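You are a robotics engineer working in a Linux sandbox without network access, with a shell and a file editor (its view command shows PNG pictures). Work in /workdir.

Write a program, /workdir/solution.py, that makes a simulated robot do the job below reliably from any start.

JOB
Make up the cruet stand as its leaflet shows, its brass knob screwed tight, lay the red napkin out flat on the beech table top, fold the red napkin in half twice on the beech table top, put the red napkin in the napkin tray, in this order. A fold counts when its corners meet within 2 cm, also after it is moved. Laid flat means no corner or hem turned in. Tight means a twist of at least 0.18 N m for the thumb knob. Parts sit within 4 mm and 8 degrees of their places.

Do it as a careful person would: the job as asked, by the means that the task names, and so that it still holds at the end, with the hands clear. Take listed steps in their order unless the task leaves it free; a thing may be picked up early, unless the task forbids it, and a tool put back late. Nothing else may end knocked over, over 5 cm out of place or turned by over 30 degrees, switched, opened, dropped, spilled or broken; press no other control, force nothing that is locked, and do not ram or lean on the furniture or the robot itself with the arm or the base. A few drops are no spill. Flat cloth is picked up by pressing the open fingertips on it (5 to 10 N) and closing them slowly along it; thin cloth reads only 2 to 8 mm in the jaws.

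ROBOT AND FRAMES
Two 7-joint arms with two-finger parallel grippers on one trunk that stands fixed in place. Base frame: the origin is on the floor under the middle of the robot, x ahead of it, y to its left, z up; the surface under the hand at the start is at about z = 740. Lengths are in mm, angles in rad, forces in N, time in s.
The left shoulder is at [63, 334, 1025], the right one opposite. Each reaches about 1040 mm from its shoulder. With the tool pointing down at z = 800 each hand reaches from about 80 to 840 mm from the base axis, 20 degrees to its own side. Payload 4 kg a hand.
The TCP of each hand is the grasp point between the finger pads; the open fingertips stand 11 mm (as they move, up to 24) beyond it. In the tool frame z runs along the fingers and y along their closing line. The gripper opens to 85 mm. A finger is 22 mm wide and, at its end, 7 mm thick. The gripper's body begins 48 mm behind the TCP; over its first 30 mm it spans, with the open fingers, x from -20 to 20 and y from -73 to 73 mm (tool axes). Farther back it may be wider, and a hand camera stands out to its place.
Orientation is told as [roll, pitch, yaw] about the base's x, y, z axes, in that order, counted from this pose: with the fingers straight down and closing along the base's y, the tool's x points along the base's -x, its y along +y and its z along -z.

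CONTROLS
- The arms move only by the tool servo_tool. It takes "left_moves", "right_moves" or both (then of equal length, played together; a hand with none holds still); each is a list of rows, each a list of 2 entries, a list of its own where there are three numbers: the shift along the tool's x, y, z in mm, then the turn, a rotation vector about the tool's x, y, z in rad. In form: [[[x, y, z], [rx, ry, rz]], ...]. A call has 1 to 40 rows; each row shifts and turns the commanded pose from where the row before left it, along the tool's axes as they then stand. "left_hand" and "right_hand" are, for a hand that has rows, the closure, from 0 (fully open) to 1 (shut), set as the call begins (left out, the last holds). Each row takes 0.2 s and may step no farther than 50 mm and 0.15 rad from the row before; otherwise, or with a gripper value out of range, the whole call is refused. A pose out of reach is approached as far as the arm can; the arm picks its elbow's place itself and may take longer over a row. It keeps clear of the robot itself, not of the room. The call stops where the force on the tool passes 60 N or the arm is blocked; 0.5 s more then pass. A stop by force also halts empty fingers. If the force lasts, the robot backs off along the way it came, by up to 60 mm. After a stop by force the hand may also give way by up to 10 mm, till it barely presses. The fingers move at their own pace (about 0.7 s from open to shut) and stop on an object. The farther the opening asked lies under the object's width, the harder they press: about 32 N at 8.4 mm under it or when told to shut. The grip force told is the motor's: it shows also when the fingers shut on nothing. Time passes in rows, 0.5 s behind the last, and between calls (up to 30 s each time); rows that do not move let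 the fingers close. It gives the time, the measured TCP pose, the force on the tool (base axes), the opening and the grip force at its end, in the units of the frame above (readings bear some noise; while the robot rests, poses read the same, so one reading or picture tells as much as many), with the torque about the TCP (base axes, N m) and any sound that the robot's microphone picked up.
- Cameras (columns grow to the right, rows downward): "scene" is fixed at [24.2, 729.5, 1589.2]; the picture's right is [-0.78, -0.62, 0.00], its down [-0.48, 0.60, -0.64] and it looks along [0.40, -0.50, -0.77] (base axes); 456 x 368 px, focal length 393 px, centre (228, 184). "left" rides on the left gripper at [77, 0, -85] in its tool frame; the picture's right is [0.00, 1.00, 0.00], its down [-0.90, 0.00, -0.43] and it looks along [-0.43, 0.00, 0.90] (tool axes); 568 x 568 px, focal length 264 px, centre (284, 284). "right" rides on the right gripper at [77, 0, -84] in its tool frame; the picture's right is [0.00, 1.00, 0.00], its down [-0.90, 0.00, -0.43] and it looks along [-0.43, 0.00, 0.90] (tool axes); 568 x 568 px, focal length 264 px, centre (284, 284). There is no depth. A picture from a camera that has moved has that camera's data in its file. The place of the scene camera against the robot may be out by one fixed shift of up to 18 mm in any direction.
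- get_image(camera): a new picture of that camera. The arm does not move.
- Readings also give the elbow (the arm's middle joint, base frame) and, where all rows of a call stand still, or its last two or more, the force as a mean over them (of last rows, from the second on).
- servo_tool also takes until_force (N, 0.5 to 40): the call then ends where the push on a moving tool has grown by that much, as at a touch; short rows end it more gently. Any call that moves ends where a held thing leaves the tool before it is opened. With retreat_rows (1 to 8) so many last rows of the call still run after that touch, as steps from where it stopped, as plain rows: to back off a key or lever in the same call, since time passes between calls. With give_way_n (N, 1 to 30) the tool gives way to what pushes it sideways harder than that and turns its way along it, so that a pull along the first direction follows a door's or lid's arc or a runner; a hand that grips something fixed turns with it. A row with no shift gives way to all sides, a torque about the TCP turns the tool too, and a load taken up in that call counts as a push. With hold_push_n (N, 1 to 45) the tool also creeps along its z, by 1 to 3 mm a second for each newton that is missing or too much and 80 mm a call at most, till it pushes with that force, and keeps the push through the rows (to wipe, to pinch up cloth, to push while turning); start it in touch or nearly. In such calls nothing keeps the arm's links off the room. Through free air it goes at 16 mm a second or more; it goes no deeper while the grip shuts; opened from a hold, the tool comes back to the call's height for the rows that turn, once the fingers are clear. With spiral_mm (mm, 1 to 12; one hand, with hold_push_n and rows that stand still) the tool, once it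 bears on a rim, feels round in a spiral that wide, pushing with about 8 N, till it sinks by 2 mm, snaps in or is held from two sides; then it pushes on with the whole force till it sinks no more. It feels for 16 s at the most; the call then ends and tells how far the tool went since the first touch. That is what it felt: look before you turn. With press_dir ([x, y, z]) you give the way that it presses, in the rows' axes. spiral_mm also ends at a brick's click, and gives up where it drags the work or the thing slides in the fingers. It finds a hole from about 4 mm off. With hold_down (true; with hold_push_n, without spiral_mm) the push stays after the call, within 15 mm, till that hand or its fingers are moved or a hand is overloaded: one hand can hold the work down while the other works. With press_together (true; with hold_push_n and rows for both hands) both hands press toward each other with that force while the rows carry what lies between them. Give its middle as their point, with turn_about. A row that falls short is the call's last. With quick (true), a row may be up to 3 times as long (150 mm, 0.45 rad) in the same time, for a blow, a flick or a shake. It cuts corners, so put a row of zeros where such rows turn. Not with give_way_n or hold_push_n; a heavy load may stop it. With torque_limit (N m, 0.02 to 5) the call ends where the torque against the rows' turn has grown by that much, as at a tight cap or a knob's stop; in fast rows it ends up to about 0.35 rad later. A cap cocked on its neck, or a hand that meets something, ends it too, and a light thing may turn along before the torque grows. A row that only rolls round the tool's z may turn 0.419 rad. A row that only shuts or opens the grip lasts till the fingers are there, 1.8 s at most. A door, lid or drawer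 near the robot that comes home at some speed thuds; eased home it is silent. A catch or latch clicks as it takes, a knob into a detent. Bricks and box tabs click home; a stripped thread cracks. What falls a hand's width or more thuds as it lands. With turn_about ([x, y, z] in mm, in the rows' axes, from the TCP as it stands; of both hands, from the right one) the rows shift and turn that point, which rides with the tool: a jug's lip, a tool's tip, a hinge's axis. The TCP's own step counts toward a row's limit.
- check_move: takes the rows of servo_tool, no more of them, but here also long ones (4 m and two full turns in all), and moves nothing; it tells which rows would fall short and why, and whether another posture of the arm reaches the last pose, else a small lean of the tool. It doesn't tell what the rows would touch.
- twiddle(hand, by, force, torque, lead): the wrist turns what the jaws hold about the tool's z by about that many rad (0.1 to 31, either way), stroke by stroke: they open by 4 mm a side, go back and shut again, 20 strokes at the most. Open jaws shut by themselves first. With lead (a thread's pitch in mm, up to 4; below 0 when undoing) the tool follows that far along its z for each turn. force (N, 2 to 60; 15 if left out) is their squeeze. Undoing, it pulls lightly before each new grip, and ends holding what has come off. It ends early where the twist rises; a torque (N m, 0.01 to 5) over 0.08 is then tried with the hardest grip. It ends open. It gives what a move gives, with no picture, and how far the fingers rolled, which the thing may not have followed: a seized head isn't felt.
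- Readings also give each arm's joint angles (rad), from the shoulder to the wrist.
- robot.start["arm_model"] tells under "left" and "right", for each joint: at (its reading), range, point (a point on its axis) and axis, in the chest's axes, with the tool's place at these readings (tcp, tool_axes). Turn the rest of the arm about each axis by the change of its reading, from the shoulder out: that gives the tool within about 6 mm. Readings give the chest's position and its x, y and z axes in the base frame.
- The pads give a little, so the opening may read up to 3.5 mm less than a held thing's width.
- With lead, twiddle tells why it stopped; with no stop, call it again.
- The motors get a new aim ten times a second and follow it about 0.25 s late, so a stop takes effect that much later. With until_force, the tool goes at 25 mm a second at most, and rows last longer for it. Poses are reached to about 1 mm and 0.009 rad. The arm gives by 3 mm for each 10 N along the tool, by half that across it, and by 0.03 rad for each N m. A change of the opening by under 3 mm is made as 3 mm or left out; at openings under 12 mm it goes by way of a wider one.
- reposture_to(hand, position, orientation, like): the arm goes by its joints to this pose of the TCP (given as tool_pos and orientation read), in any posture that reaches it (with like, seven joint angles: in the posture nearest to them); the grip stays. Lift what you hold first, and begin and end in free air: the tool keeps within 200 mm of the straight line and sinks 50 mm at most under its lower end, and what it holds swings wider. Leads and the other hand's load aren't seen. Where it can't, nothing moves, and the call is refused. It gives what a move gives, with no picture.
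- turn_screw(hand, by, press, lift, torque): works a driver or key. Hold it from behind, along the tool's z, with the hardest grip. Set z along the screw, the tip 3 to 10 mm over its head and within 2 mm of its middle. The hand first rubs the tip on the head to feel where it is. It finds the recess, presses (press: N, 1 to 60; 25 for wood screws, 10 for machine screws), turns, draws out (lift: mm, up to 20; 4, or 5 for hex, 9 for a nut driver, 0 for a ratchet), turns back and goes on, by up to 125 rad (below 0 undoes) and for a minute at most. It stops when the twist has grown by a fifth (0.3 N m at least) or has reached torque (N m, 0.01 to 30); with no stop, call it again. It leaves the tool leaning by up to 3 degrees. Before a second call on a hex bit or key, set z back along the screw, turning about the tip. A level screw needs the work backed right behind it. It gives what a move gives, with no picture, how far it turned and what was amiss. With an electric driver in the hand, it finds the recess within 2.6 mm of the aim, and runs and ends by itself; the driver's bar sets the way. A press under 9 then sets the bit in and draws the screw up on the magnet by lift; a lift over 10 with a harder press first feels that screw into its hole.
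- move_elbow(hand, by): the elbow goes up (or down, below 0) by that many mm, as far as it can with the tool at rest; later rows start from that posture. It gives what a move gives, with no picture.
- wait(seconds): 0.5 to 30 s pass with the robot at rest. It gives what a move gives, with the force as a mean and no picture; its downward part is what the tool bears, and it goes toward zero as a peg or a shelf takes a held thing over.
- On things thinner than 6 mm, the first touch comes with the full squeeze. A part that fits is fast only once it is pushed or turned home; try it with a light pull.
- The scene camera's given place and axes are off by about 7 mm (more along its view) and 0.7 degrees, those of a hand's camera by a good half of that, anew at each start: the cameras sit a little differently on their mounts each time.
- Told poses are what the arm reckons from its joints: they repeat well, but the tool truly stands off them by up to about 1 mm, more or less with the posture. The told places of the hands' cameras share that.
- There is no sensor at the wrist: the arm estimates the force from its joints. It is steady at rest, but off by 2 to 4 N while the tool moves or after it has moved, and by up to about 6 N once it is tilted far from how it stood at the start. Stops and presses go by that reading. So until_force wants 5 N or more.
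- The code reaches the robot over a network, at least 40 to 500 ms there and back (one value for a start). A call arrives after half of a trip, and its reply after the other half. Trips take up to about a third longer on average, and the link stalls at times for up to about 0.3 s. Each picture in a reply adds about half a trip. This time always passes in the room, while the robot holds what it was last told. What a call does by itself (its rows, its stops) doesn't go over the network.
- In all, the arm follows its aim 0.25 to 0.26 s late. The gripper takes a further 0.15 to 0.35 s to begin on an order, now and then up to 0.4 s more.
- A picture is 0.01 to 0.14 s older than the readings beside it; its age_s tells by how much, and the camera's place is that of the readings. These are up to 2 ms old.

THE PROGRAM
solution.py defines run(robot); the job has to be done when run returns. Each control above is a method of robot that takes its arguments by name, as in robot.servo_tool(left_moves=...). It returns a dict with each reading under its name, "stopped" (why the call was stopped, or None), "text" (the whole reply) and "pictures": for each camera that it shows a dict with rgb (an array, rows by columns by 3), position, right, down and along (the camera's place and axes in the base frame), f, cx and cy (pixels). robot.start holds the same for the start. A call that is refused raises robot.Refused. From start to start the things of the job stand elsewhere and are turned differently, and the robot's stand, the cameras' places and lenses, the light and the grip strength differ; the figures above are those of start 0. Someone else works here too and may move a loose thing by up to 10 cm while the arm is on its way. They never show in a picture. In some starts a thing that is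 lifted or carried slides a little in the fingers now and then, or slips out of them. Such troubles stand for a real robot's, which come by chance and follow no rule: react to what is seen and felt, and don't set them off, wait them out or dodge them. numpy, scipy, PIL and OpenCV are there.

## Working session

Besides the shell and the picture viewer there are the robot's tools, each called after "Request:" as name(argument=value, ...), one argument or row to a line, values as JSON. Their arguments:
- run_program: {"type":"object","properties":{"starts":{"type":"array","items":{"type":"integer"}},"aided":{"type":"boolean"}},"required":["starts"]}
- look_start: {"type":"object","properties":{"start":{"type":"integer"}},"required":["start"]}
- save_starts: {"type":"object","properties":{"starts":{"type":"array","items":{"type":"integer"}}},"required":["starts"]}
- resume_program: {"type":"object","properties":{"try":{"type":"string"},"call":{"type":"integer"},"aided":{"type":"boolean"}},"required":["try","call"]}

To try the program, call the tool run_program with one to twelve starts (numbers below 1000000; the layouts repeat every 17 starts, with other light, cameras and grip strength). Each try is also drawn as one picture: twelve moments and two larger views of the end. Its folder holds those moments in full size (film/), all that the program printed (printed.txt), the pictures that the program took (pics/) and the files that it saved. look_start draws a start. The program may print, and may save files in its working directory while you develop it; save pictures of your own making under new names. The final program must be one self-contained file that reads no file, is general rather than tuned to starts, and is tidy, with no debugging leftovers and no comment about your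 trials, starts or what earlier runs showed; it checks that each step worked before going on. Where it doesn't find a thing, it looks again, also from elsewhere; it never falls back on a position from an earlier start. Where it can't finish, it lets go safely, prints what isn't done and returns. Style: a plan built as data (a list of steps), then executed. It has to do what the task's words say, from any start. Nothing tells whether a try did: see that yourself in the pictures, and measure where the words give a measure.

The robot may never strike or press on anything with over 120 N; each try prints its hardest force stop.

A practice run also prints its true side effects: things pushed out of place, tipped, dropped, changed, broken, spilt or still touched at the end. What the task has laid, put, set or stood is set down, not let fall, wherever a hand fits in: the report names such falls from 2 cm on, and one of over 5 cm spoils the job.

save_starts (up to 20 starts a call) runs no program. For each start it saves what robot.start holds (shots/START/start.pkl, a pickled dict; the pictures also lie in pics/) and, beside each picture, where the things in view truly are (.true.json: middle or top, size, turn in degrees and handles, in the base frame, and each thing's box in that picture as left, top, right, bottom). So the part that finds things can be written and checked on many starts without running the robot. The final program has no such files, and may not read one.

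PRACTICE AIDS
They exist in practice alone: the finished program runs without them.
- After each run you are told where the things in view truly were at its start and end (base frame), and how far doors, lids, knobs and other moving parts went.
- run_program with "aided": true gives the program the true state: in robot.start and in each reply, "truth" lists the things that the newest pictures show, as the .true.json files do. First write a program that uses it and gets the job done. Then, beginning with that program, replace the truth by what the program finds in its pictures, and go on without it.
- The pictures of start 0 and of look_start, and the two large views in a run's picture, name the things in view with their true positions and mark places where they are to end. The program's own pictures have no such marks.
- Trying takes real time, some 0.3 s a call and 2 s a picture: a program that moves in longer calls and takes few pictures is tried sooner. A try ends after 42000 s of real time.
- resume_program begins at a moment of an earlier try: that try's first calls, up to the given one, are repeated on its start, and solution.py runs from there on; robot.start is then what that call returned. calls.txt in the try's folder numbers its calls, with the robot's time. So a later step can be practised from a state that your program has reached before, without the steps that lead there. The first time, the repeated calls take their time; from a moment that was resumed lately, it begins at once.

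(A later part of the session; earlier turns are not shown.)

View /workdir/v/a.png

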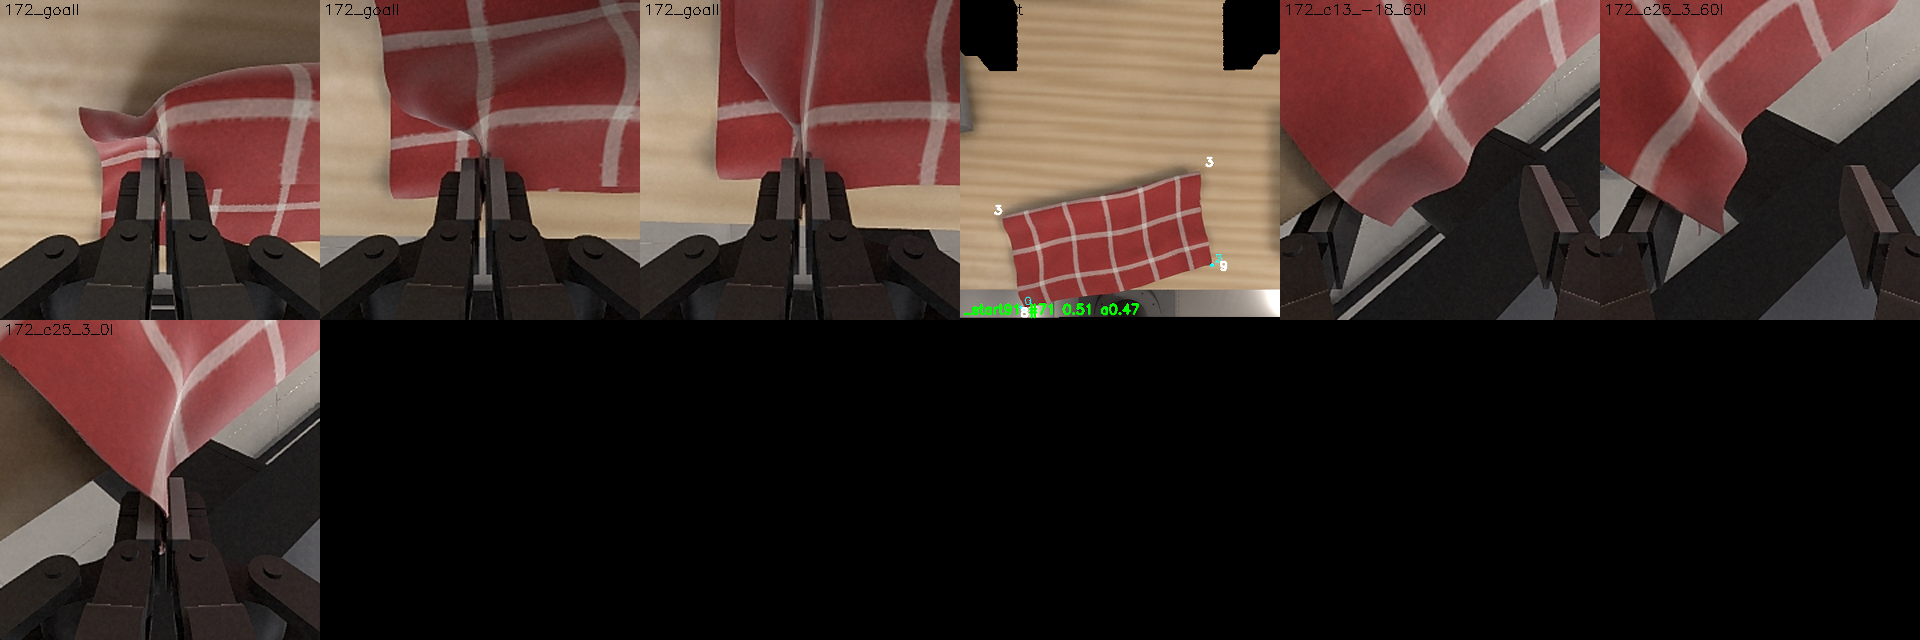

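```bash
cd /workdir && ls && wc -l src/*.py && cat src/h_napkin.py
```

```text
__pycache__
cal016.pkl
cm.sh
cr.sh
cz.py
ds
ds.py
dv.py
e1.py
e2.py
e3.py
exp
f1.py
f2.py
fm.sh
g1.py
g2.py
g3.py
g4.py
g5.py
gl.sh
k78.py
k9.py
lg.sh
lib0.py
lib1.py
m.py
mk.sh
mm.sh
mont.py
pics
pk.py
pv.py
rows.npy
rs.sh
runs
sh.sh
shots
solution.py
src
src_158
src_169
start0
sub.py
tl.py
truth.py
v
var.txt
vars.txt
w1.py
   261 src/a_core.py
   220 src/b_vision.py
   396 src/c_things.py
    70 src/d_place.py
   511 src/e_cruet.py
    65 src/f_boxes.py
   139 src/f_cloth.py
   249 src/g_hands.py
   390 src/h_napkin.py
    71 src/y_plan.py
    38 src/z_dev.py
  2410 total


# ---------------------------------------------------------------- the napkin's steps

HALF = SIDE / 2
DRAWN_HEIGHT, DRAWN_BACK = 135.0, 220.0
HEM_INSET = 40.0  # how far from the hem the end of the strip is held
ROLL = 62.0  # how far that end, turned over and smoothed out, reaches beyond the fingers


class Napkin:
    """Spreading, folding and stowing the napkin."""

    def __init__(self, place, cruet):
        self.place, self.body, self.cruet = place, place.body, cruet
        self.hands = ClothHands(place)
        self.tray = self.basket = self.spot = self.cloth = None
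        self.surveys, self.stalls, self.folded = 0, 0, False

    # ---- looking

    def survey(self):
        """Find the tray and the basket, and choose the spot on the beech top with the most room."""
        place = self.place
        aside = 45 * heading(2.4 * self.surveys) * min(self.surveys, 1)
        self.surveys += 1
        self.body.heeds_losses = False
        place.park("left")
        views = [place.view_from("right", aside + [x, y, 1060], down(0, lean))
                 for x, y, lean in ((420, -350, 0), (420, -50, 0), (600, -50, 0.2), (600, -350, 0.2))]
        if self.spot is None:
            calibrate(place.eyes["right"], views)
        self.tray, self.basket = (find_box(views, kind, place.table) for kind in (TRAY, BASKET))
        spots = mesh(max(place.table.front + 180, 480) + np.arange(0, 30, 10),
                     place.table.left - np.arange(340, 560, 5), LYING).reshape(-1, 3)
        cloud = self.obstacles()
        room = (np.abs(spots[:, None, :2] - cloud[None, cloud[:, 2] < 790, :2]) - [30, 0]).max(2).min(1)
        self.spot = spots[np.argmax(np.minimum(room, 215) - 0.15 * np.abs(spots[:, 1] - 30))]

    def obstacles(self):
        return np.vstack([self.tray.cloud(), self.basket.cloud(), self.cruet.obstacles(None)[::3]])

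    def look(self):
        """The napkin as it shows from over the work spot, else from other sides."""
        self.hands.part()
        self.place.park("left")
        views = [self.place.view_from("right", at(self.spot, 1040), TOOL_DOWN)]
        for aside in ([120, -220, 0], [-60, -220, 0], [0, 120, 0], None):
            try:
                self.cloth = Cloth(views, self.spot, 480)
                if self.cloth.is_whole() or aside is None:
                    return self.cloth
            except Failed:
                if aside is None:
                    raise
            views.append(self.place.view_from("right", at(self.spot + aside, 1060), down(0, 0.2 * (aside[0] > 0))))

    # ---- spreading

    def draw_out(self, box):
        """Drag the napkin from a box onto the work spot by a bit of it that lies in a corner."""
        place, hands, hand = self.place, self.hands, "right"
        yaw = bearing(box.middle - self.body.arms[hand].shoulder)
        views = [place.view_from(hand, at(box.middle - 110 * heading(yaw), 930), down(yaw, 0.25))]
        if box is self.basket:
            box = self.basket = find_box(views, BASKET, place.table)
        heap, goal = Cloth(views, box.middle, 170, box.kind.floor + 8), self.spot + [-135, 165, 0]
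        corner = min((box.point(box.kind.half * signs, box.kind.floor) for signs in itertools.product((1, -1), repeat=2)),
                     key=lambda point: apart(point, goal - 65 * LEFTWARD))
        closing = box.axes[:, 1]
        axes, rim = hands.level_axes(hand, corner, closing), box.cloud()
        spots = heap.plane[::3, ::3].reshape(-1, 3) + UP * (11 * abs(axes[2, 0]) - 8)
        spots = spots[np.all([heap.covers(spots + by * closing) for by in (-20, 0, 20)], 0) & (box.outside_by(spots) < -12)]
        point = next((spot for spot in spots[np.argsort(np.linalg.norm(spots - corner, axis=1))]
                      if clearance(*tips_at(spot, axes, 36), 36, rim) > 7), None)
        if point is None:
            raise Failed(f"the fingers find no place to take the napkin in the {box.kind.name}")
        hands.pinch(heap, {hand: point}, closing, {hand: axes}, 36)
        self.drag(hand, point, closing, goal)

    def drag(self, hand, point, closing, goal, height=75):
        """Draw the pinched napkin to a point of the table, at first so high above it, and let go."""
        hands, way, axes = self.hands, unit(at(goal - point, 0)), self.body.aim[hand][1]
        stops = (at(point + min(9000 / height, apart(point, goal) / 2) * way, TABLE + height),
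                 at(goal - min(100, apart(point, goal) / 3) * way, TABLE + max(35, height / 3.6)), at(goal, TABLE + 10))

        def winds_up(turned):
            poses = [hands.reaching(hand, stop, turned) for stop in stops]
            return any(abs(self.body.foresee(hand, poses[:count])[0][6]) > 2.7 for count in (1, 2, 3))

        yaws = wrap(2 * (bearing(way) - bearing(closing))) / 2 + np.array(sorted(np.arange(-2.4, 2.5, 0.3), key=abs))
        choices = [down(bearing(axes[:, 1]) - np.pi / 2 + yaw) for yaw in yaws if abs(yaw) < 2]
        turned = next(itertools.filterfalse(winds_up, choices), axes)
        hands.lead({hand: at(point, TABLE + height)}, {hand: axes})
        for stop in stops:
            hands.lead({hand: stop}, {hand: turned})
        hands.release(heading(bearing(turned[:, 1])))

    def pinch_axes(self, points):
        """Tool axes with which both hands can pinch at {hand: point}, if there are any."""
        line, cloud = unit(points["left"] - points["right"]), self.obstacles()
        poses = {h: self.hands.reaching(h, points[h], axes, 48) for h, axes in facing(line, ALONG).items()}
        stretch = max(self.body.arms[hand].stretch(*pose) for hand, pose in poses.items())
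        if apart(*points.values()) > 170 and (abs(line[0]) < 0.8 or stretch < 0.93) and all(
                points[h][0] > self.place.table.front + 12 and abs(pose[1][2, 1]) < 0.04 and pose[1][2, 2] < -0.93
                and clearance(*pose, 48, cloud) > 6 for h, pose in poses.items()):
            return {hand: pose[1] for hand, pose in poses.items()}
        return None

    def holds(self, cloth):
        """Pairs of points to lift the napkin by, the best first: neighbouring corners, else tips far apart.

        Hung from opposite corners it would fold onto itself, so a lone corner is taken some way along its edge.
        Where it lies double, the fingers nip the very edge, so as to take only the layer that sticks out."""
        options, pairs = [], list(itertools.permutations(cloth.peaks(), 2))
        double = cloth.area < 0.6 * SIDE ** 2 and (self.stalls or self.folded) or cloth.area < 0.5 * SIDE ** 2
        ends = [id(first) for first, second in pairs if apart(first.point, second.point) > 400]
        for first, second in pairs:
            gap, points = apart(first.point, second.point), [p.point + 36 * p.inward for p in (first, second)]
            line = unit(second.point - first.point)
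            likely = first.likeness > 0.45 or cloth.area > 0.65 * SIDE ** 2 or id(second) in ends and cloth.area > 0.4 * SIDE ** 2
            if likely and 0.45 < first.inward @ line < 0.9 and 250 < gap < 345:
                inward = across(line) * np.sign(across(line) @ first.inward)
                points = [peak.point + along * line + 10 * inward for peak, along in ((first, 35), (second, -35))]
                options.append((1000 + 200 * (first.likeness + second.likeness) - abs(gap - SIDE) / 2,
                                [cloth.edge(point + 15 * inward, -inward) - 3 * inward if double and id(peak) not in ends
                                 else point for peak, point in zip((first, second), points)]))
                continue
            if first.likeness > 0.65 and gap > 345:
                for sign in (1, -1):
                    edge, inward = (turn(UP * side * np.pi / 4) @ first.inward for side in (sign, -sign))
                    length = apart(first.point, cloth.edge(first.point + 12 * first.inward, edge))
                    options.append((gap + length, [first.point + np.clip(length - 22, 21, 105) * edge + 26 * inward, points[1]]))
            options.append((gap, points))
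        holds = []
        for _, points in sorted(options, key=lambda option: -option[0]):
            points = dict(zip(HANDS, sorted(points, key=lambda point: -point[1])))
            if apart(*points.values()) > 0.6 * max(apart(*p) for _, p in options) and self.pinch_axes(points) \
                    and all(max(apart(points[h], other[h]) for h in HANDS) > 40 for other in holds):
                holds.append(points)
        return holds

    def gather(self, cloth):
        """Drag the napkin onto the work spot with one hand, by the bit nearest to where that is to end."""
        goal, cloud = self.spot + [-135, 165, 0], self.obstacles()
        for peak in sorted(cloth.peaks(), key=lambda peak: apart(peak.point, goal) - 1000 * (apart(peak.point, goal) > 150)):
            point, hand = peak.point + 30 * peak.inward, "left" if peak.point[1] > self.spot[1] + 80 else "right"
            axes = self.hands.level_axes(hand, point, peak.inward)
            if point[0] > self.place.table.front + 12 and min(box.outside_by(point) for box in (self.tray, self.basket)) > 0 \
                    and clearance(*tips_at(point, axes, 48), 48, cloud) > 6:
                self.place.park("right" if hand == "left" else "left")
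                self.hands.pinch(cloth, {hand: point}, peak.inward, {hand: axes})
                return self.drag(hand, point, peak.inward, goal if apart(point, goal) > 150 else self.spot + [100, -100, 0])
        raise Failed("the fingers find no place to take the napkin")

    def peel(self, cloth):
        """Nip the edge of a bundle beside its best corner and lift it high, so that its layers fall open."""
        goal, cloud = self.spot + [-135, 165, 0], self.obstacles()
        choices = [(peak, turn(UP * sign * np.pi / 4) @ peak.inward, turn(UP * -sign * np.pi / 4) @ peak.inward)
                   for peak in sorted(cloth.peaks(), key=lambda peak: -peak.likeness) for sign in (1, -1)]
        for peak, edge, inward in choices[self.stalls // 3 % 4:] + choices:
            point = cloth.edge(peak.point + 30 * edge + 30 * inward, -inward) - 3 * inward
            hand = "left" if point[1] > self.spot[1] + 80 else "right"
            axes = self.hands.level_axes(hand, point, edge)
            if point[0] > self.place.table.front + 12 and clearance(*tips_at(point, axes, 48), 48, cloud) > 6:
                self.place.park("right" if hand == "left" else "left")
                self.hands.pinch(cloth, {hand: point}, edge, {hand: axes})
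                self.hands.lead({hand: at(point, TABLE + 200)}, {hand: axes})
                return self.drag(hand, self.spot + [130, -130, 0], edge, goal, 340)
        raise Failed("the fingers find no place to take the napkin")

    def take(self, cloth, points):
        """Pinch the napkin with both hands, closing along the line between them."""
        hands, line = self.hands, unit(points["left"] - points["right"])
        hands.pinch(cloth, points, line, {h: hands.reaching(h, points[h], r, 48)[1] for h, r in facing(line, ALONG).items()})
        DEV(self, "pinched", 2)

    def hang(self, points, widest):
        """Lift the napkin by two points and pull it taut between them over the work spot; tells the hands' distance."""
        hands, span = self.hands, apart(*points.values())
        hands.carry(sum(points.values()) / 2, unit(points["left"] - points["right"]), span, 110, 25)
        hands.carry(self.spot, LEFTWARD, span - 15, 335, 30)
        return hands.tauten(self.spot, 335, widest)

    def draw_down(self, span, way):
        """Lay the hanging napkin onto the work spot, drawing it one way along a lane with room for the hands."""
        hang, cloud = np.interp(span, [240, 340], [SIDE - 25, 235]), self.obstacles()
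        start = self.spot - way * (hang - 90)
        start[0] = max(start[0], 305)
        profile = (0, hang + 30), (0, hang - 3), (70, hang - 38), (0.52 * hang, 0.58 * hang), (hang - 30, 60), (hang + 55, 10)
        if way[0] > 0 and span < 260:
            start[0] = self.place.table.front - 35
            profile = (0, hang + 30), (0, 215), (100, 190), (200, 140), (300, 60), (370, 10)
        stops = [(start + along * way, height) for along, height in profile]

        def worth(lane):
            shift, slack = lane
            room = min(clearance(*tips_at(at(middle + (shift + sign * (span - slack + 52) / 2) * LEFTWARD, TABLE + height),
                                          down(np.pi), 52), 52, cloud) for middle, height in stops[3:] for sign in (1, -1))
            return min(room, 20) - 0.02 * abs(shift - max(span / 2 - 130, 0)) - 0.1 * slack

        shift, slack = max(itertools.product(np.arange(-60, 91, 15), (0, 40, 80, 120)), key=worth)
        for middle, height in stops[:-1]:
            self.hands.carry(middle + shift * LEFTWARD, LEFTWARD, span - slack, height)
        self.hands.set_down(stops[-1][0] + shift * LEFTWARD, way, span - slack, (-18, -17, -14, -4, 0))

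    def hem(self, cloth, outward):
        """Where the hands take the two corners of the spread napkin's far or near hem."""
        corners = {hand: cloth.corner(outward, sign * cloth.directions()[1]) for hand, sign in SIDES.items()}
        line, outward = crosswise(corners, outward)
        return {h: cloth.edge(corners[h] - 35 * sign * line - 25 * outward, outward) - 10 * outward for h, sign in SIDES.items()}

    def lift_corners(self, cloth, points):
        """Lift two corners a little and set them down again, which lets a tip that was tucked under fall out."""
        middle, line, span = sum(points.values()) / 2, unit(points["left"] - points["right"]), apart(*points.values()) - 24
        self.take(cloth, points)
        self.hands.carry(middle, line, span + 14, 55)
        self.hands.set_down(middle, across(line), span)

    def lay_flat(self):
        """Hang the napkin up and lay it down till it is spread, with no corner turned in."""
        lifted = False
        for _ in range(14):
            before, cloth = self.cloth, self.look()
            self.stalls = self.stalls + 1 if before and abs(cloth.area - before.area) < 0.06 * SIDE ** 2 else 0
            spread, holds, ahead = cloth.area / SIDE ** 2, self.holds(cloth), cloth.directions()[0]
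            flaws = cloth.flaws(np.interp(self.stalls, [6, 14], [0.65, 0.5])) if spread > 0.88 else []
            hems = [hem for hem in (self.hem(cloth, ahead * np.sign(way @ ahead)) for way in flaws) if self.pinch_axes(hem)]
            points = hems[0] if hems else holds[self.stalls // 2 % len(holds)] if holds else None
            DEV(self, "look", 1, cloth, points)
            log(">>   flaws", len(flaws), lifted, [round(p.likeness * 100) for p in cloth.peaks()])
            if spread > 0.915 and not flaws:
                return
            boxes = [box for box in (self.basket, self.tray) if np.mean(box.outside_by(cloth.outline) < 10) > 0.6]
            lifted = bool(hems) and not lifted
            if boxes:
                self.draw_out(boxes[0])
            elif lifted:
                self.lift_corners(cloth, points)
            elif spread < 0.28 and (self.folded or self.stalls % 3 == 2):
                self.peel(cloth)
            elif points:
                way = AHEAD * np.sign(across(points["left"] - points["right"]) @ (cloth.middle - points["left"]))
                self.take(cloth, points)
                self.draw_down(self.hang(points, 380), way)
            else:
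                self.gather(cloth)
            self.folded = self.folded and bool(boxes)
        raise Failed("the napkin would not lie flat")

    # ---- folding

    def corners_ahead(self, expected, way, line, within):
        """The corners that the hands are to fold onto, as their own cameras show them."""
        seen = {h: Cloth([self.place.look(h)], expected[h], 140).tip(way + sign * line) + way for h, sign in SIDES.items()}
        log(">>   goals", *(g.round().astype(int).tolist() for g in seen.values()))
        return {hand: seen[hand] if apart(seen[hand], expected[hand]) < within else expected[hand] for hand in HANDS}

    def overhang(self, hand, outward, aside):
        """How far a pinched corner, which shows beside the fingers, stands outward of their middle."""
        view, steps = self.place.look(hand), np.arange(-6, 30, 0.5)
        points = at(self.hands.tips(hand), LYING) + steps[:, None, None] * outward + np.arange(24, 32, 0.5)[:, None] * aside
        red = (pick(view.colours()[..., 1], view.project(points)) > TINTS["red"][1][0]).sum(1) > 2
        log(">>   ear", hand, steps[red].max() if red.any() else None)
        return np.clip(steps[red].max(), 3, 22) if red.any() else None

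    def fold_once(self):
        """Hang the napkin by its near corners, draw its lower half onto the table over the edge and bring the upper half back."""
        hands, points, way = self.hands, self.hem(self.cloth, -self.cloth.directions()[0]), -AHEAD
        line, outward = crosswise(points, way)
        self.take(self.cloth, points)
        tabs = {hand: self.overhang(hand, outward, -sign * line) for hand, sign in SIDES.items()}
        if None in tabs.values() or not all(1.4 < self.body.width(hand) < 2.7 for hand in HANDS):
            hands.unpinch(line)
            raise Failed("the fingers did not take the corners cleanly")
        span = self.hang(points, 270)
        if not 213 < span < 231:
            self.draw_down(span, way)
            raise Failed("the fingers took too much or too little of the corners")
        self.folded = True
        hem = at([self.place.table.front + 36, self.spot[1]], LYING)
        for along, height in ((-68, 320), (-68, 215), (20, 170), (80, DRAWN_HEIGHT), (166, DRAWN_HEIGHT)):
            hands.carry(hem + along * AHEAD, LEFTWARD, span, height)
        DEV(self, "pulled", 2)
        goals = {hand: hem + sign * HALF * LEFTWARD for hand, sign in SIDES.items()}
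        for within, stops in ((0, ((102, 115), (45, 64))), (40, ((20, 45),)), (15, ((12, 38),))):
            goals = self.corners_ahead(goals, -AHEAD, LEFTWARD, within) if within else goals
            DEV(self, "goal", 2)
            line, way = crosswise(goals, way)
            ends = {h: goals[h] - tabs[h] * way - 46 * sign * line for h, sign in SIDES.items()}
            line, way = crosswise(ends, way)
            for back, height in stops:
                hands.carry(sum(ends.values()) / 2 - back * way, line, span, height, 15)
        hands.set_down(sum(ends.values()) / 2, way, min(span, apart(*ends.values())), (12, 5, 0, 0, 0))

    def jut(self, hand):
        """Slide the folded napkin till its near corner on this hand's side juts over the table's edge; tells where that is."""
        ahead, left = self.cloth.directions()
        corner = self.cloth.corner(-ahead, SIDES[hand] * left)
        by = (self.place.table.brink(self.cloth.views[0], corner + 60 * SIDES[hand] * left) - 31 - corner[0]) * AHEAD
        if abs(by[0]) > 6:
            self.hands.slide(hand, corner + 50 * ahead - 35 * SIDES[hand] * left, by)
        return corner + by

    def fold_twice(self):
        """Turn the left end of the strip over onto the right end, held by its corners and by its spine."""
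        hands = self.hands
        self.place.park("right")
        self.jut("left")
        cloth = self.look()
        DEV(self, "jut", 1, cloth)
        ahead, left = cloth.directions()
        ends, goals = ({h: cloth.corner(way, -sign * ahead) for h, sign in SIDES.items()} for way in (left, -left))
        self.place.park("right")
        way = hands.clamp("left", ends["left"], LEFTWARD)
        axes = {"left": down(bearing(way) + np.pi / 2, 0.2, 0), "right": down(bearing(-ahead))}
        held = {"left": hands.tips("left")}
        hands.lead({"left": held["left"] + 4 * UP}, axes)
        DEV(self, "upright")
        hands.clasp(cloth, "right", cloth.edge(ends["right"] - 14 * ahead - 30 * left, left), left, axes["right"])
        held["right"] = hands.tips("right")
        axes["left"] = down(2 * bearing(left) - bearing(way) + np.pi / 2, 0.2, 0)
        lands = {h: goals[h] + (ends[h] - held[h]) @ left * left + (held[h] - ends[h]) @ ahead * ahead for h in HANDS}
        for share, height in ((0.5, 112), (0.78, 68), (0.93, 32), (1, 9)):
            hands.lead({h: at(held[h] + share * (lands[h] - held[h]), TABLE + height) for h in HANDS}, axes)
            DEV(self, f"over{height}")
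        hands.release(-left)
        DEV(self, "open")

    def check_shape(self, length, width):
        """Make sure that the napkin lies as a neat rectangle of this size from left to right and from near to far."""
        cloth = self.look()
        DEV(self, "strip" if length > HALF else "packet", 1, cloth)
        size = np.array([np.ptp(cloth.outline @ way) for way in cloth.directions()[::-1]])
        log(">>   size", size.round(), round(cloth.area / length / width, 2))
        if np.abs(size - [length, width]).max() > 40 or abs(cloth.area / (length * width) - 1) > 0.25:
            raise Failed("the corners of the napkin do not meet")

    # ---- stowing

    def stow(self):
        """Draw the folded napkin by its spine over the tray's rim, low, so that its layers stay together."""
        hands, hand, cloth = self.hands, "right", self.cloth
        if self.tray.outside_by(cloth.outline).max() < 0:
            return
        tray = self.tray = find_box([self.place.view_from(hand, at(self.tray.middle, 1040), TOOL_DOWN)], TRAY, self.place.table)
        ends = {h: cloth.corner(-LEFTWARD, sign * AHEAD) for h, sign in SIDES.items()}
        line, outward = crosswise(ends, -LEFTWARD)
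        spine, axes = cloth.edge(sum(ends.values()) / 2 + 8 * line - 25 * outward, outward), down(bearing(line))
        hands.clasp(cloth, hand, spine, outward, axes)
        yaw = wrap(4 * tray.angle) / 4
        way, goal = heading(yaw - np.pi / 2), tray.middle + 12 * heading(yaw)
        hands.lead({hand: hands.tips(hand) + 25 * outward + 30 * UP}, {hand: axes})
        for along, height in ((-160, 50), (-50, 50), (20, 40), (52, 12)):
            if (goal + along * way - hands.tips(hand)) @ way > 0:
                hands.lead({hand: goal + along * way + height * UP}, {hand: down(yaw)})
                DEV(self, "drag", 2)
        hands.release(way)

    def check_tray(self):
        """Make sure that the napkin lies in the tray, still folded."""
        view = self.place.view_from("right", at(self.tray.middle, 1000), TOOL_DOWN)
        cloth = self.cloth = Cloth([view], self.tray.middle, 200, TRAY.floor + 6)
        DEV(self, "stowed", 1, cloth)
        size = np.array([np.ptp(cloth.outline @ way) for way in cloth.directions()[::-1]])
        log(">>   size", size.round(), round(cloth.area / HALF ** 2, 2))
        if self.tray.outside_by(cloth.outline).max() > 0 or size.max() > HALF + 50:
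            raise Failed("the napkin does not lie folded in the tray")

    def let_go(self):
        """Lower what the hands still hold onto the table, and draw them clear."""
        body, hands = self.body, self.hands
        body.play({hand: [body.aim[hand]] * 3 for hand in HANDS})
        hands.holding = tuple(hand for hand in hands.holding if not hands.empty([hand]))
        here = {hand: hands.tips(hand) for hand in hands.holding}
        axes, height = {h: body.aim[h][1] for h in here}, max((point[2] - TABLE for point in here.values()), default=0)
        if len(here) == 1 and height > 150:
            hand, = here
            hands.part()
            self.place.park("right" if hand == "left" else "left")
            self.drag(hand, self.spot + [130, -130, 0], axes[hand][:, 1], self.spot + [-135, 165, 0], 340)
        elif here:
            hands.holding, middle = (), sum(here.values()) / len(here)
            for goal, level in ((self.spot + 90 * AHEAD, height), (self.spot - 120 * AHEAD, 20)) if height > 150 else ((middle, 20),):
                hands.lead({h: at(p - middle + goal, TABLE + level) for h, p in here.items()}, axes)
        hands.assume(dict(body.aim), 50)
        hands.rise(HANDS, 60)
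        hands.part()
        for hand in HANDS:
            self.place.withdraw(hand)
```

```bash
cd /workdir && cat src/g_hands.py && cat src/y_plan.py && cat mk.sh
```

```text
# ---------------------------------------------------------------- handling cloth

SIDES = {"left": 1, "right": -1}
AHEAD, LEFTWARD = np.eye(3)[:2]


def tips_at(point, axes, opening=0.0):
    """The pose that puts the fingertips at a point."""
    return np.asarray(point, float) - axes[:, 2] * tip_reach(opening), axes


def stance(anchors, outward, axes, inner, outer, height=0.0, tilt=0.0):
    """Poses and opening that put the pads so far outward of {hand: anchor}, the outer finger raised by a tilt."""
    opening, lean = outer - inner, turn(across(outward) * -tilt)
    offset = outward * (inner + opening / 2 * np.cos(tilt)) + UP * (height + (opening / 2 + 7) * abs(np.sin(tilt)))
    return {h: tips_at(point + offset, lean @ axes[h], opening) for h, point in anchors.items()}, opening


def crosswise(points, way):
    """The direction from the right hand's point to the left one's, and the one square to it that is nearest to `way`."""
    line = unit(at(points["left"] - points["right"], 0))
    return line, across(line) * np.sign(across(line) @ way)


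def facing(line, turns):
    """Tool axes for both hands on a line from the right one to the left, each with its own yaw and lean along it."""
    return {hand: down(bearing(line) + yaw, lean, bearing(line)) for hand, (yaw, lean) in zip(HANDS, turns)}


TAB = 25.0  # how much of a corner is taken between the pads
ALONG = (np.pi / 2, 0), (np.pi / 2, 0)
WRISTS_APART = (np.pi, -0.09), (0, 0.14)


class ClothHands:
    """The ways in which the fingers take, carry and let go of cloth."""

    def __init__(self, place):
        self.place, self.body = place, place.body
        self.holding = ()

    def tips(self, hand):
        position, axes = self.body.pose(hand)
        return position + axes[:, 2] * tip_reach(self.body.width(hand))

    def reaching(self, hand, point, axes, opening=0.0):
        """The pose with the fingertips at a point, leaned as far as it takes to reach there."""
        axes = self.body.leaning(hand, tips_at(point, axes, opening)[0], axes, 0.985)
        return tips_at(point, axes, opening)

    def level_axes(self, hand, point, closing):
        """Tool axes that close along a level direction, leaned about it as far as it takes to reach a point."""
        arm = self.body.arms[hand]
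        outward = across(closing) * np.sign(across(closing) @ (point - arm.shoulder))
        leaned = [down(bearing(outward), lean) for lean in np.arange(0, 0.8, 0.04)]
        return next((axes for axes in leaned if arm.stretch(*tips_at(point + 50 * UP, axes)) < 0.98), leaned[-1])

    def empty(self, hands):
        return [hand for hand in hands if self.body.width(hand) < 0.2]

    def check_hold(self):
        for hand in self.empty(self.holding):
            raise Failed(f"the napkin is not in the {hand} hand")

    def lead(self, points, axes, step=20.0, **options):
        """Move the shut fingertips of one hand or both straight to {hand: point}, keeping hold of the cloth."""
        poses = {h: self.reaching(h, p, axes[h]) for h, p in points.items()}
        for _ in range(2):
            touched = self.body.move(poses, step, **options)
            self.check_hold()
            if touched or not self.body.now["stopped"]:
                break
        return touched

    def carry(self, middle, line, span, height, step=20.0, turns=ALONG, lean=np.zeros(3), **options):
        """Bring both hands onto a line, so high above the table."""
        points = {hand: at(middle + sign * span / 2 * line, TABLE + height) for hand, sign in SIDES.items()}
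        return self.lead(points, {h: turn(lean) @ axes for h, axes in facing(line, turns).items()}, step, **options)

    def tauten(self, middle, height, widest):
        """Draw the hands apart till the cloth between them is straight, and tell their distance."""
        span = 0.0
        for _ in range(3):
            touched = self.carry(middle, LEFTWARD, widest, height, 10, until_force=5)
            before, span = span, apart(*map(self.tips, HANDS))
            if not touched or span - before < 15:
                break
        DEV(self, f"taut{span:.0f}", 2)
        return span - 8

    def hover(self, poses, opening):
        """Bring the hands, from their own sides, over some poses, and tell what they see from there."""
        middle = np.mean([p for p, _ in poses.values()], 0)
        for hand, (position, axes) in sorted(poses.items(), reverse=True):
            self.place.travel(hand, at(position + 50 * unit(position - middle), CLEAR), axes, opening=opening)
        self.assume({h: self.reaching(h, at(p, TABLE + 70), r) for h, (p, r) in poses.items()}, opening)
        return {hand: self.place.look(hand) for hand in poses}

    def descend(self, poses, opening):
        self.assume(poses, opening, 30)
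        for hand, pose in poses.items():
            self.body.settle(hand, *pose, 1.0)

    def assume(self, poses, opening, step=45.0):
        self.body.move(poses, step, opening=dict.fromkeys(poses, opening))

    def bear(self, stances, force):
        """Press down on the cloth in the first stance, and keep pressing while the fingers go through the others."""
        body = self.body
        for (last, _), (poses, opening) in zip([stances[0], *stances], stances):
            rows = 7 if poses is last else 3
            body.play({h: [(at(p, body.aim[h][0][2] + min(p[2] - last[h][0][2], 0)), r)] * rows for h, (p, r) in poses.items()},
                      dict.fromkeys(poses, opening), hold_push_n=force)
            body.aim.update({hand: body.pose(hand) for hand in poses})
            DEV(self, f"w{opening:.0f}", 3)

    def squeeze(self, hands, **options):
        """Fingers that met thin cloth may rest on it lightly: ease them and shut again till they press."""
        body = self.body
        for _ in range(3):
            light = {h: body.width(h) + 2.5 for h in hands if body.now[h + "_grip_force"] < 16 and not self.empty([h])}
            for openings in (light, dict.fromkeys(light, 0)) if light else ():
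                body.play({hand: [body.aim[hand]] for hand in light}, openings, **options)

    def pinch(self, cloth, points, closing, axes, opening=48):
        """Gather the cloth at {hand: point} between the fingertips; a hand that misses tries again farther in."""
        poses, _ = stance({h: p + 8 * UP for h, p in points.items()}, closing, axes, -opening / 2, opening / 2)
        views = self.hover(poses, opening)
        poses = {h: (p + cloth.shift_in(views[h], p), r) for h, (p, r) in poses.items()}
        self.descend(poses, opening)
        self.holding = tuple(points)
        for force in (6.5, 8, 10):
            self.bear([(poses, opening), (poses, 0)], force)
            self.squeeze(poses)
            thick = [hand for hand in poses if self.body.width(hand) > 3.2]
            if thick:
                self.rise(thick, 16)
            poses = {h: (p + 7 * unit(at(cloth.middle - p, 0)), r) for h, (p, r) in poses.items() if self.body.width(h) < 0.6}
            if not poses:
                return
            log(">>   missed", *poses)
            self.rise(poses, 14)
            self.assume({h: (p + 6 * UP, r) for h, (p, r) in poses.items()}, opening)
            self.assume(poses, opening)
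        raise Failed("the fingers do not get hold of the napkin")

    def set_down(self, middle, way, span, beyond=(0, 0, 0, 0, 0)):
        """Land two pinched corners, coming from so far beyond and moving inward, so that their tips trail out."""
        line = across(way) * np.sign(across(way)[1])
        for along, height, wider in zip(beyond, (27, 18, 9, 4, 4), (4, -14, -30, -26, 0)):
            self.carry(middle + along * way, line, span + wider, height, 8)
        DEV(self, "laid", 2)
        self.unpinch(line)

    def unpinch(self, line):
        """Press both pinches on the table and open them outward, which draws their ridges flat."""
        poses, self.holding = dict(self.body.aim), ()
        self.bear([({h: (p + SIDES[h] * opening / 2 * line, r) for h, (p, r) in poses.items()}, opening)
                   for opening in (0, 18, 36, 52)], 6)
        DEV(self, "unpinched", 2)
        self.rise(poses)

    def stroke(self, pins, outward, axes):
        """Pin the cloth at {hand: point} with one finger, brush it outward with the other, and pat it down."""
        stances = [stance(pins, outward, axes, 0, w, tilt=lift / (w + 7))
                   for w, lift in ((20, 4), (40, 4), (60, 4), (76, 4), (62, 4), (62, -1))]
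        self.assume(*stance(pins, outward, axes, 0, 20, 35), 12)
        self.assume(*stances[0])
        self.bear(stances, 6)
        DEV(self, "ironed", 2)
        self.rise(pins, 45)

    def slide(self, hand, point, by):
        """Press the shut fingertips on the folded cloth and slide it, all layers together."""
        poses = {hand: tips_at(at(point, TABLE + 7), down(np.pi))}
        self.place.travel(hand, *poses[hand], opening=0)
        self.descend(poses, 0)
        self.bear([(poses, 0)], 5)
        self.body.shift(hand, at(by, 0), step=10, hold_push_n=5)
        self.rise(poses)

    def rise(self, hands, by=70):
        self.body.move({h: self.reaching(h, self.tips(h) + by * UP, self.body.aim[h][1], self.body.width(h)) for h in hands})

    def clamp(self, hand, corner, outward):
        """Take a corner that juts over the table's edge by its faces: one finger lifts it from below, the other comes down on it."""
        body = self.body
        view = self.hover({hand: (corner + 15 * AHEAD, down(np.pi))}, FULL_OPENING)[hand]
        brink, cloth = self.place.table.brink(view, corner + 60 * outward), Cloth([view], corner, 110)
        hem = cloth.edge(at([brink + 15, (corner - 28 * outward)[1]], LYING), -AHEAD)
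        log(">>   brink", brink, hem)
        if not 18 < brink - hem[0] < 48:
            raise Failed("the corner does not jut over the table's edge")
        edge = cloth.edge(at([min(brink - 16, hem[0] + 14), hem[1]], LYING), outward)
        for yaw in np.sign(outward[1]) * np.arange(0, -0.7, -0.1):
            way = turn(UP * yaw) @ outward
            axes = down(np.pi + yaw, 0.65, bearing(-way))
            if body.arms[hand].stretch(*tips_at(edge - TAB * way, axes)) > 0.375:
                break
        closing = axes[:, 1] * np.sign(axes[2, 1])
        for inward, height, opening in ((-22, 45, 60), (-22, -18, 60), (13, -18, 60), (TAB, 3, 60), (TAB, 3, 36), (TAB, 3, 14), (TAB, 3, 0)):
            position, _ = tips_at(edge - inward * way + height * UP + opening / 2 * closing, axes, opening)
            self.assume({hand: (position - max(12 - inward, 0) * way[0] * AHEAD, axes)}, opening, 20 if height > 3 else 8)
            DEV(self, f"c{inward:.0f}_{height}_{opening}", 2)
        self.holding = hand,
        self.squeeze([hand])
        self.check_hold()
        return way

    def clasp(self, cloth, hand, edge, outward, axes):
        """Take the folded cloth beside its spine: one finger pins it while the other pushes its edge up to that one."""
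        view = self.hover(*stance({hand: edge}, outward, {hand: axes}, -31, 8))[hand]
        pins = {hand: at(edge + cloth.shift_in(view, edge) - 31 * outward, TABLE + 10)}
        stances = [stance(pins, outward, {hand: axes}, 0, w, tilt=-2 / (w + 7)) for w in (39, 31, 23, 16)]
        self.descend(*stances[0])
        self.bear(stances, 7)
        position, axes = self.body.aim[hand]
        self.bear([({hand: (position - 5 * outward, axes)}, 0)], 4)
        self.holding += hand,
        self.squeeze([hand])
        self.check_hold()
        DEV(self, "clasped")

    def release(self, ahead):
        """Open the fingers without pushing on the cloth behind them, and rise."""
        hands, self.holding = self.holding, ()
        self.assume(*stance({h: self.tips(h) for h in hands}, ahead, {h: self.body.aim[h][1] for h in hands}, -6, 34))
        self.rise(hands, 80)

    def unroll(self, ahead, line, axes):
        """Let go of an end that was turned over, push its roll ahead and stroke it flat, last along the hem."""
        held, self.holding = {hand: at(self.tips(hand), TABLE + 12) for hand in HANDS}, ()
        for inner, outer, height in ((0, 30, 4), (20, 60, 0), (20, 60, 35)):
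            self.assume(*stance(held, ahead, axes, inner, outer, height), 6)
        DEV(self, "brushed", 2)
        self.stroke({hand: point - 20 * ahead for hand, point in held.items()}, ahead, axes)
        self.stroke({hand: point - 14 * ahead + 22 * line for hand, point in held.items()}, ahead, axes)

    def part(self):
        """Raise both hands off the cloth and draw each to its own side."""
        body = self.body
        here = {hand: body.aim[hand][0] for hand in HANDS}
        if apart(*here.values()) < 330:
            away = unit(at(here["left"] - here["right"], 0))
            for rise, spread in ((CLEAR + 20, 20 * away), (CLEAR + 60, 40 * away + [0, 110, 0])):
                goals = {h: at(here[h] + s * spread, max(here[h][2], rise)) for h, s in SIDES.items()}
                body.move({h: (p, body.leaning(h, p, body.aim[h][1], 0.985)) for h, p in goals.items()})


# ---------------------------------------------------------------- the plan

Step = collections.namedtuple("Step", "name action let_go back", defaults=[0])
TRIES = 5


def make_plan(cruet, napkin):
    """The steps in their order, each with its way to free the hands and how many steps to go back after a failure."""
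    def fitting(shape):
        return functools.partial(cruet.fit, shape)

    def checking(length, width):
        return functools.partial(napkin.check_shape, length, width)

    return [Step("find the cruet stand and its parts", cruet.survey, cruet.let_go),
            Step("put the post over the rod", fitting(POST), cruet.let_go),
            Step("start the knob on the thread", cruet.start_knob, cruet.let_go),
            Step("screw the knob down", cruet.tighten_knob, cruet.let_go),
            Step("bring the wells within reach", cruet.bring_stand_in_reach, cruet.let_go),
            *(Step(f"put the {shape.name} in its well", fitting(shape), cruet.let_go) for shape in BOTTLES),
            Step("make room on the beech top", cruet.clear_stand_away, cruet.let_go),
            Step("make sure the knob is tight", cruet.tighten_knob, cruet.let_go),
            Step("check the cruet stand", cruet.check, cruet.let_go),
            Step("find the tray and the basket", napkin.survey, napkin.let_go),
            Step("lay the napkin out flat", napkin.lay_flat, napkin.let_go),
            Step("fold the napkin in half", napkin.fold_once, napkin.let_go, back=1),
            Step("check the first fold", checking(SIDE, HALF), napkin.let_go, back=2),
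            Step("fold the napkin in half again", napkin.fold_twice, napkin.let_go, back=1),
            Step("check the second fold", checking(HALF, HALF), napkin.let_go, back=4),
            Step("put the napkin in the tray", napkin.stow, napkin.let_go, back=1),
            Step("check the napkin in the tray", napkin.check_tray, napkin.let_go, back=6)]


def carry_out(step):
    """Do a step and tell whether it worked; if it did not, the hands are freed."""
    try:
        log("== STEP", step.name, _n[0])
        step.action()
        return True
    except Failed as trouble:
        print(f"Trouble with '{step.name}': {trouble}")
        log("!! FAILED", step.name, _n[0], trouble)
    try:
        step.let_go()
    except Failed as trouble:
        print(f"Trouble while letting go: {trouble}")
        log("!! LETGO", trouble)
    return False


def execute(plan, index=0):
    failures = collections.Counter()
    while index < len(plan):
        step = plan[index]
        if carry_out(step):
            index += 1
            continue
        failures[step.name] += 1
        if failures[step.name] >= TRIES:
            print("Not done:", "; ".join(left.name for left in plan[index:]))
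            return
        index -= step.back
    print("All steps are done.")


def run(robot):
    place = Workplace(robot)
    cruet = Cruet(place)
    execute(make_plan(cruet, Napkin(place, cruet)))
#!/bin/bash
cd /workdir; (cat src/[a-y]_*.py src/z_dev.py; echo "S=${S:-0}"; cat "$@") > solution.py; python3 -m py_compile solution.py
```

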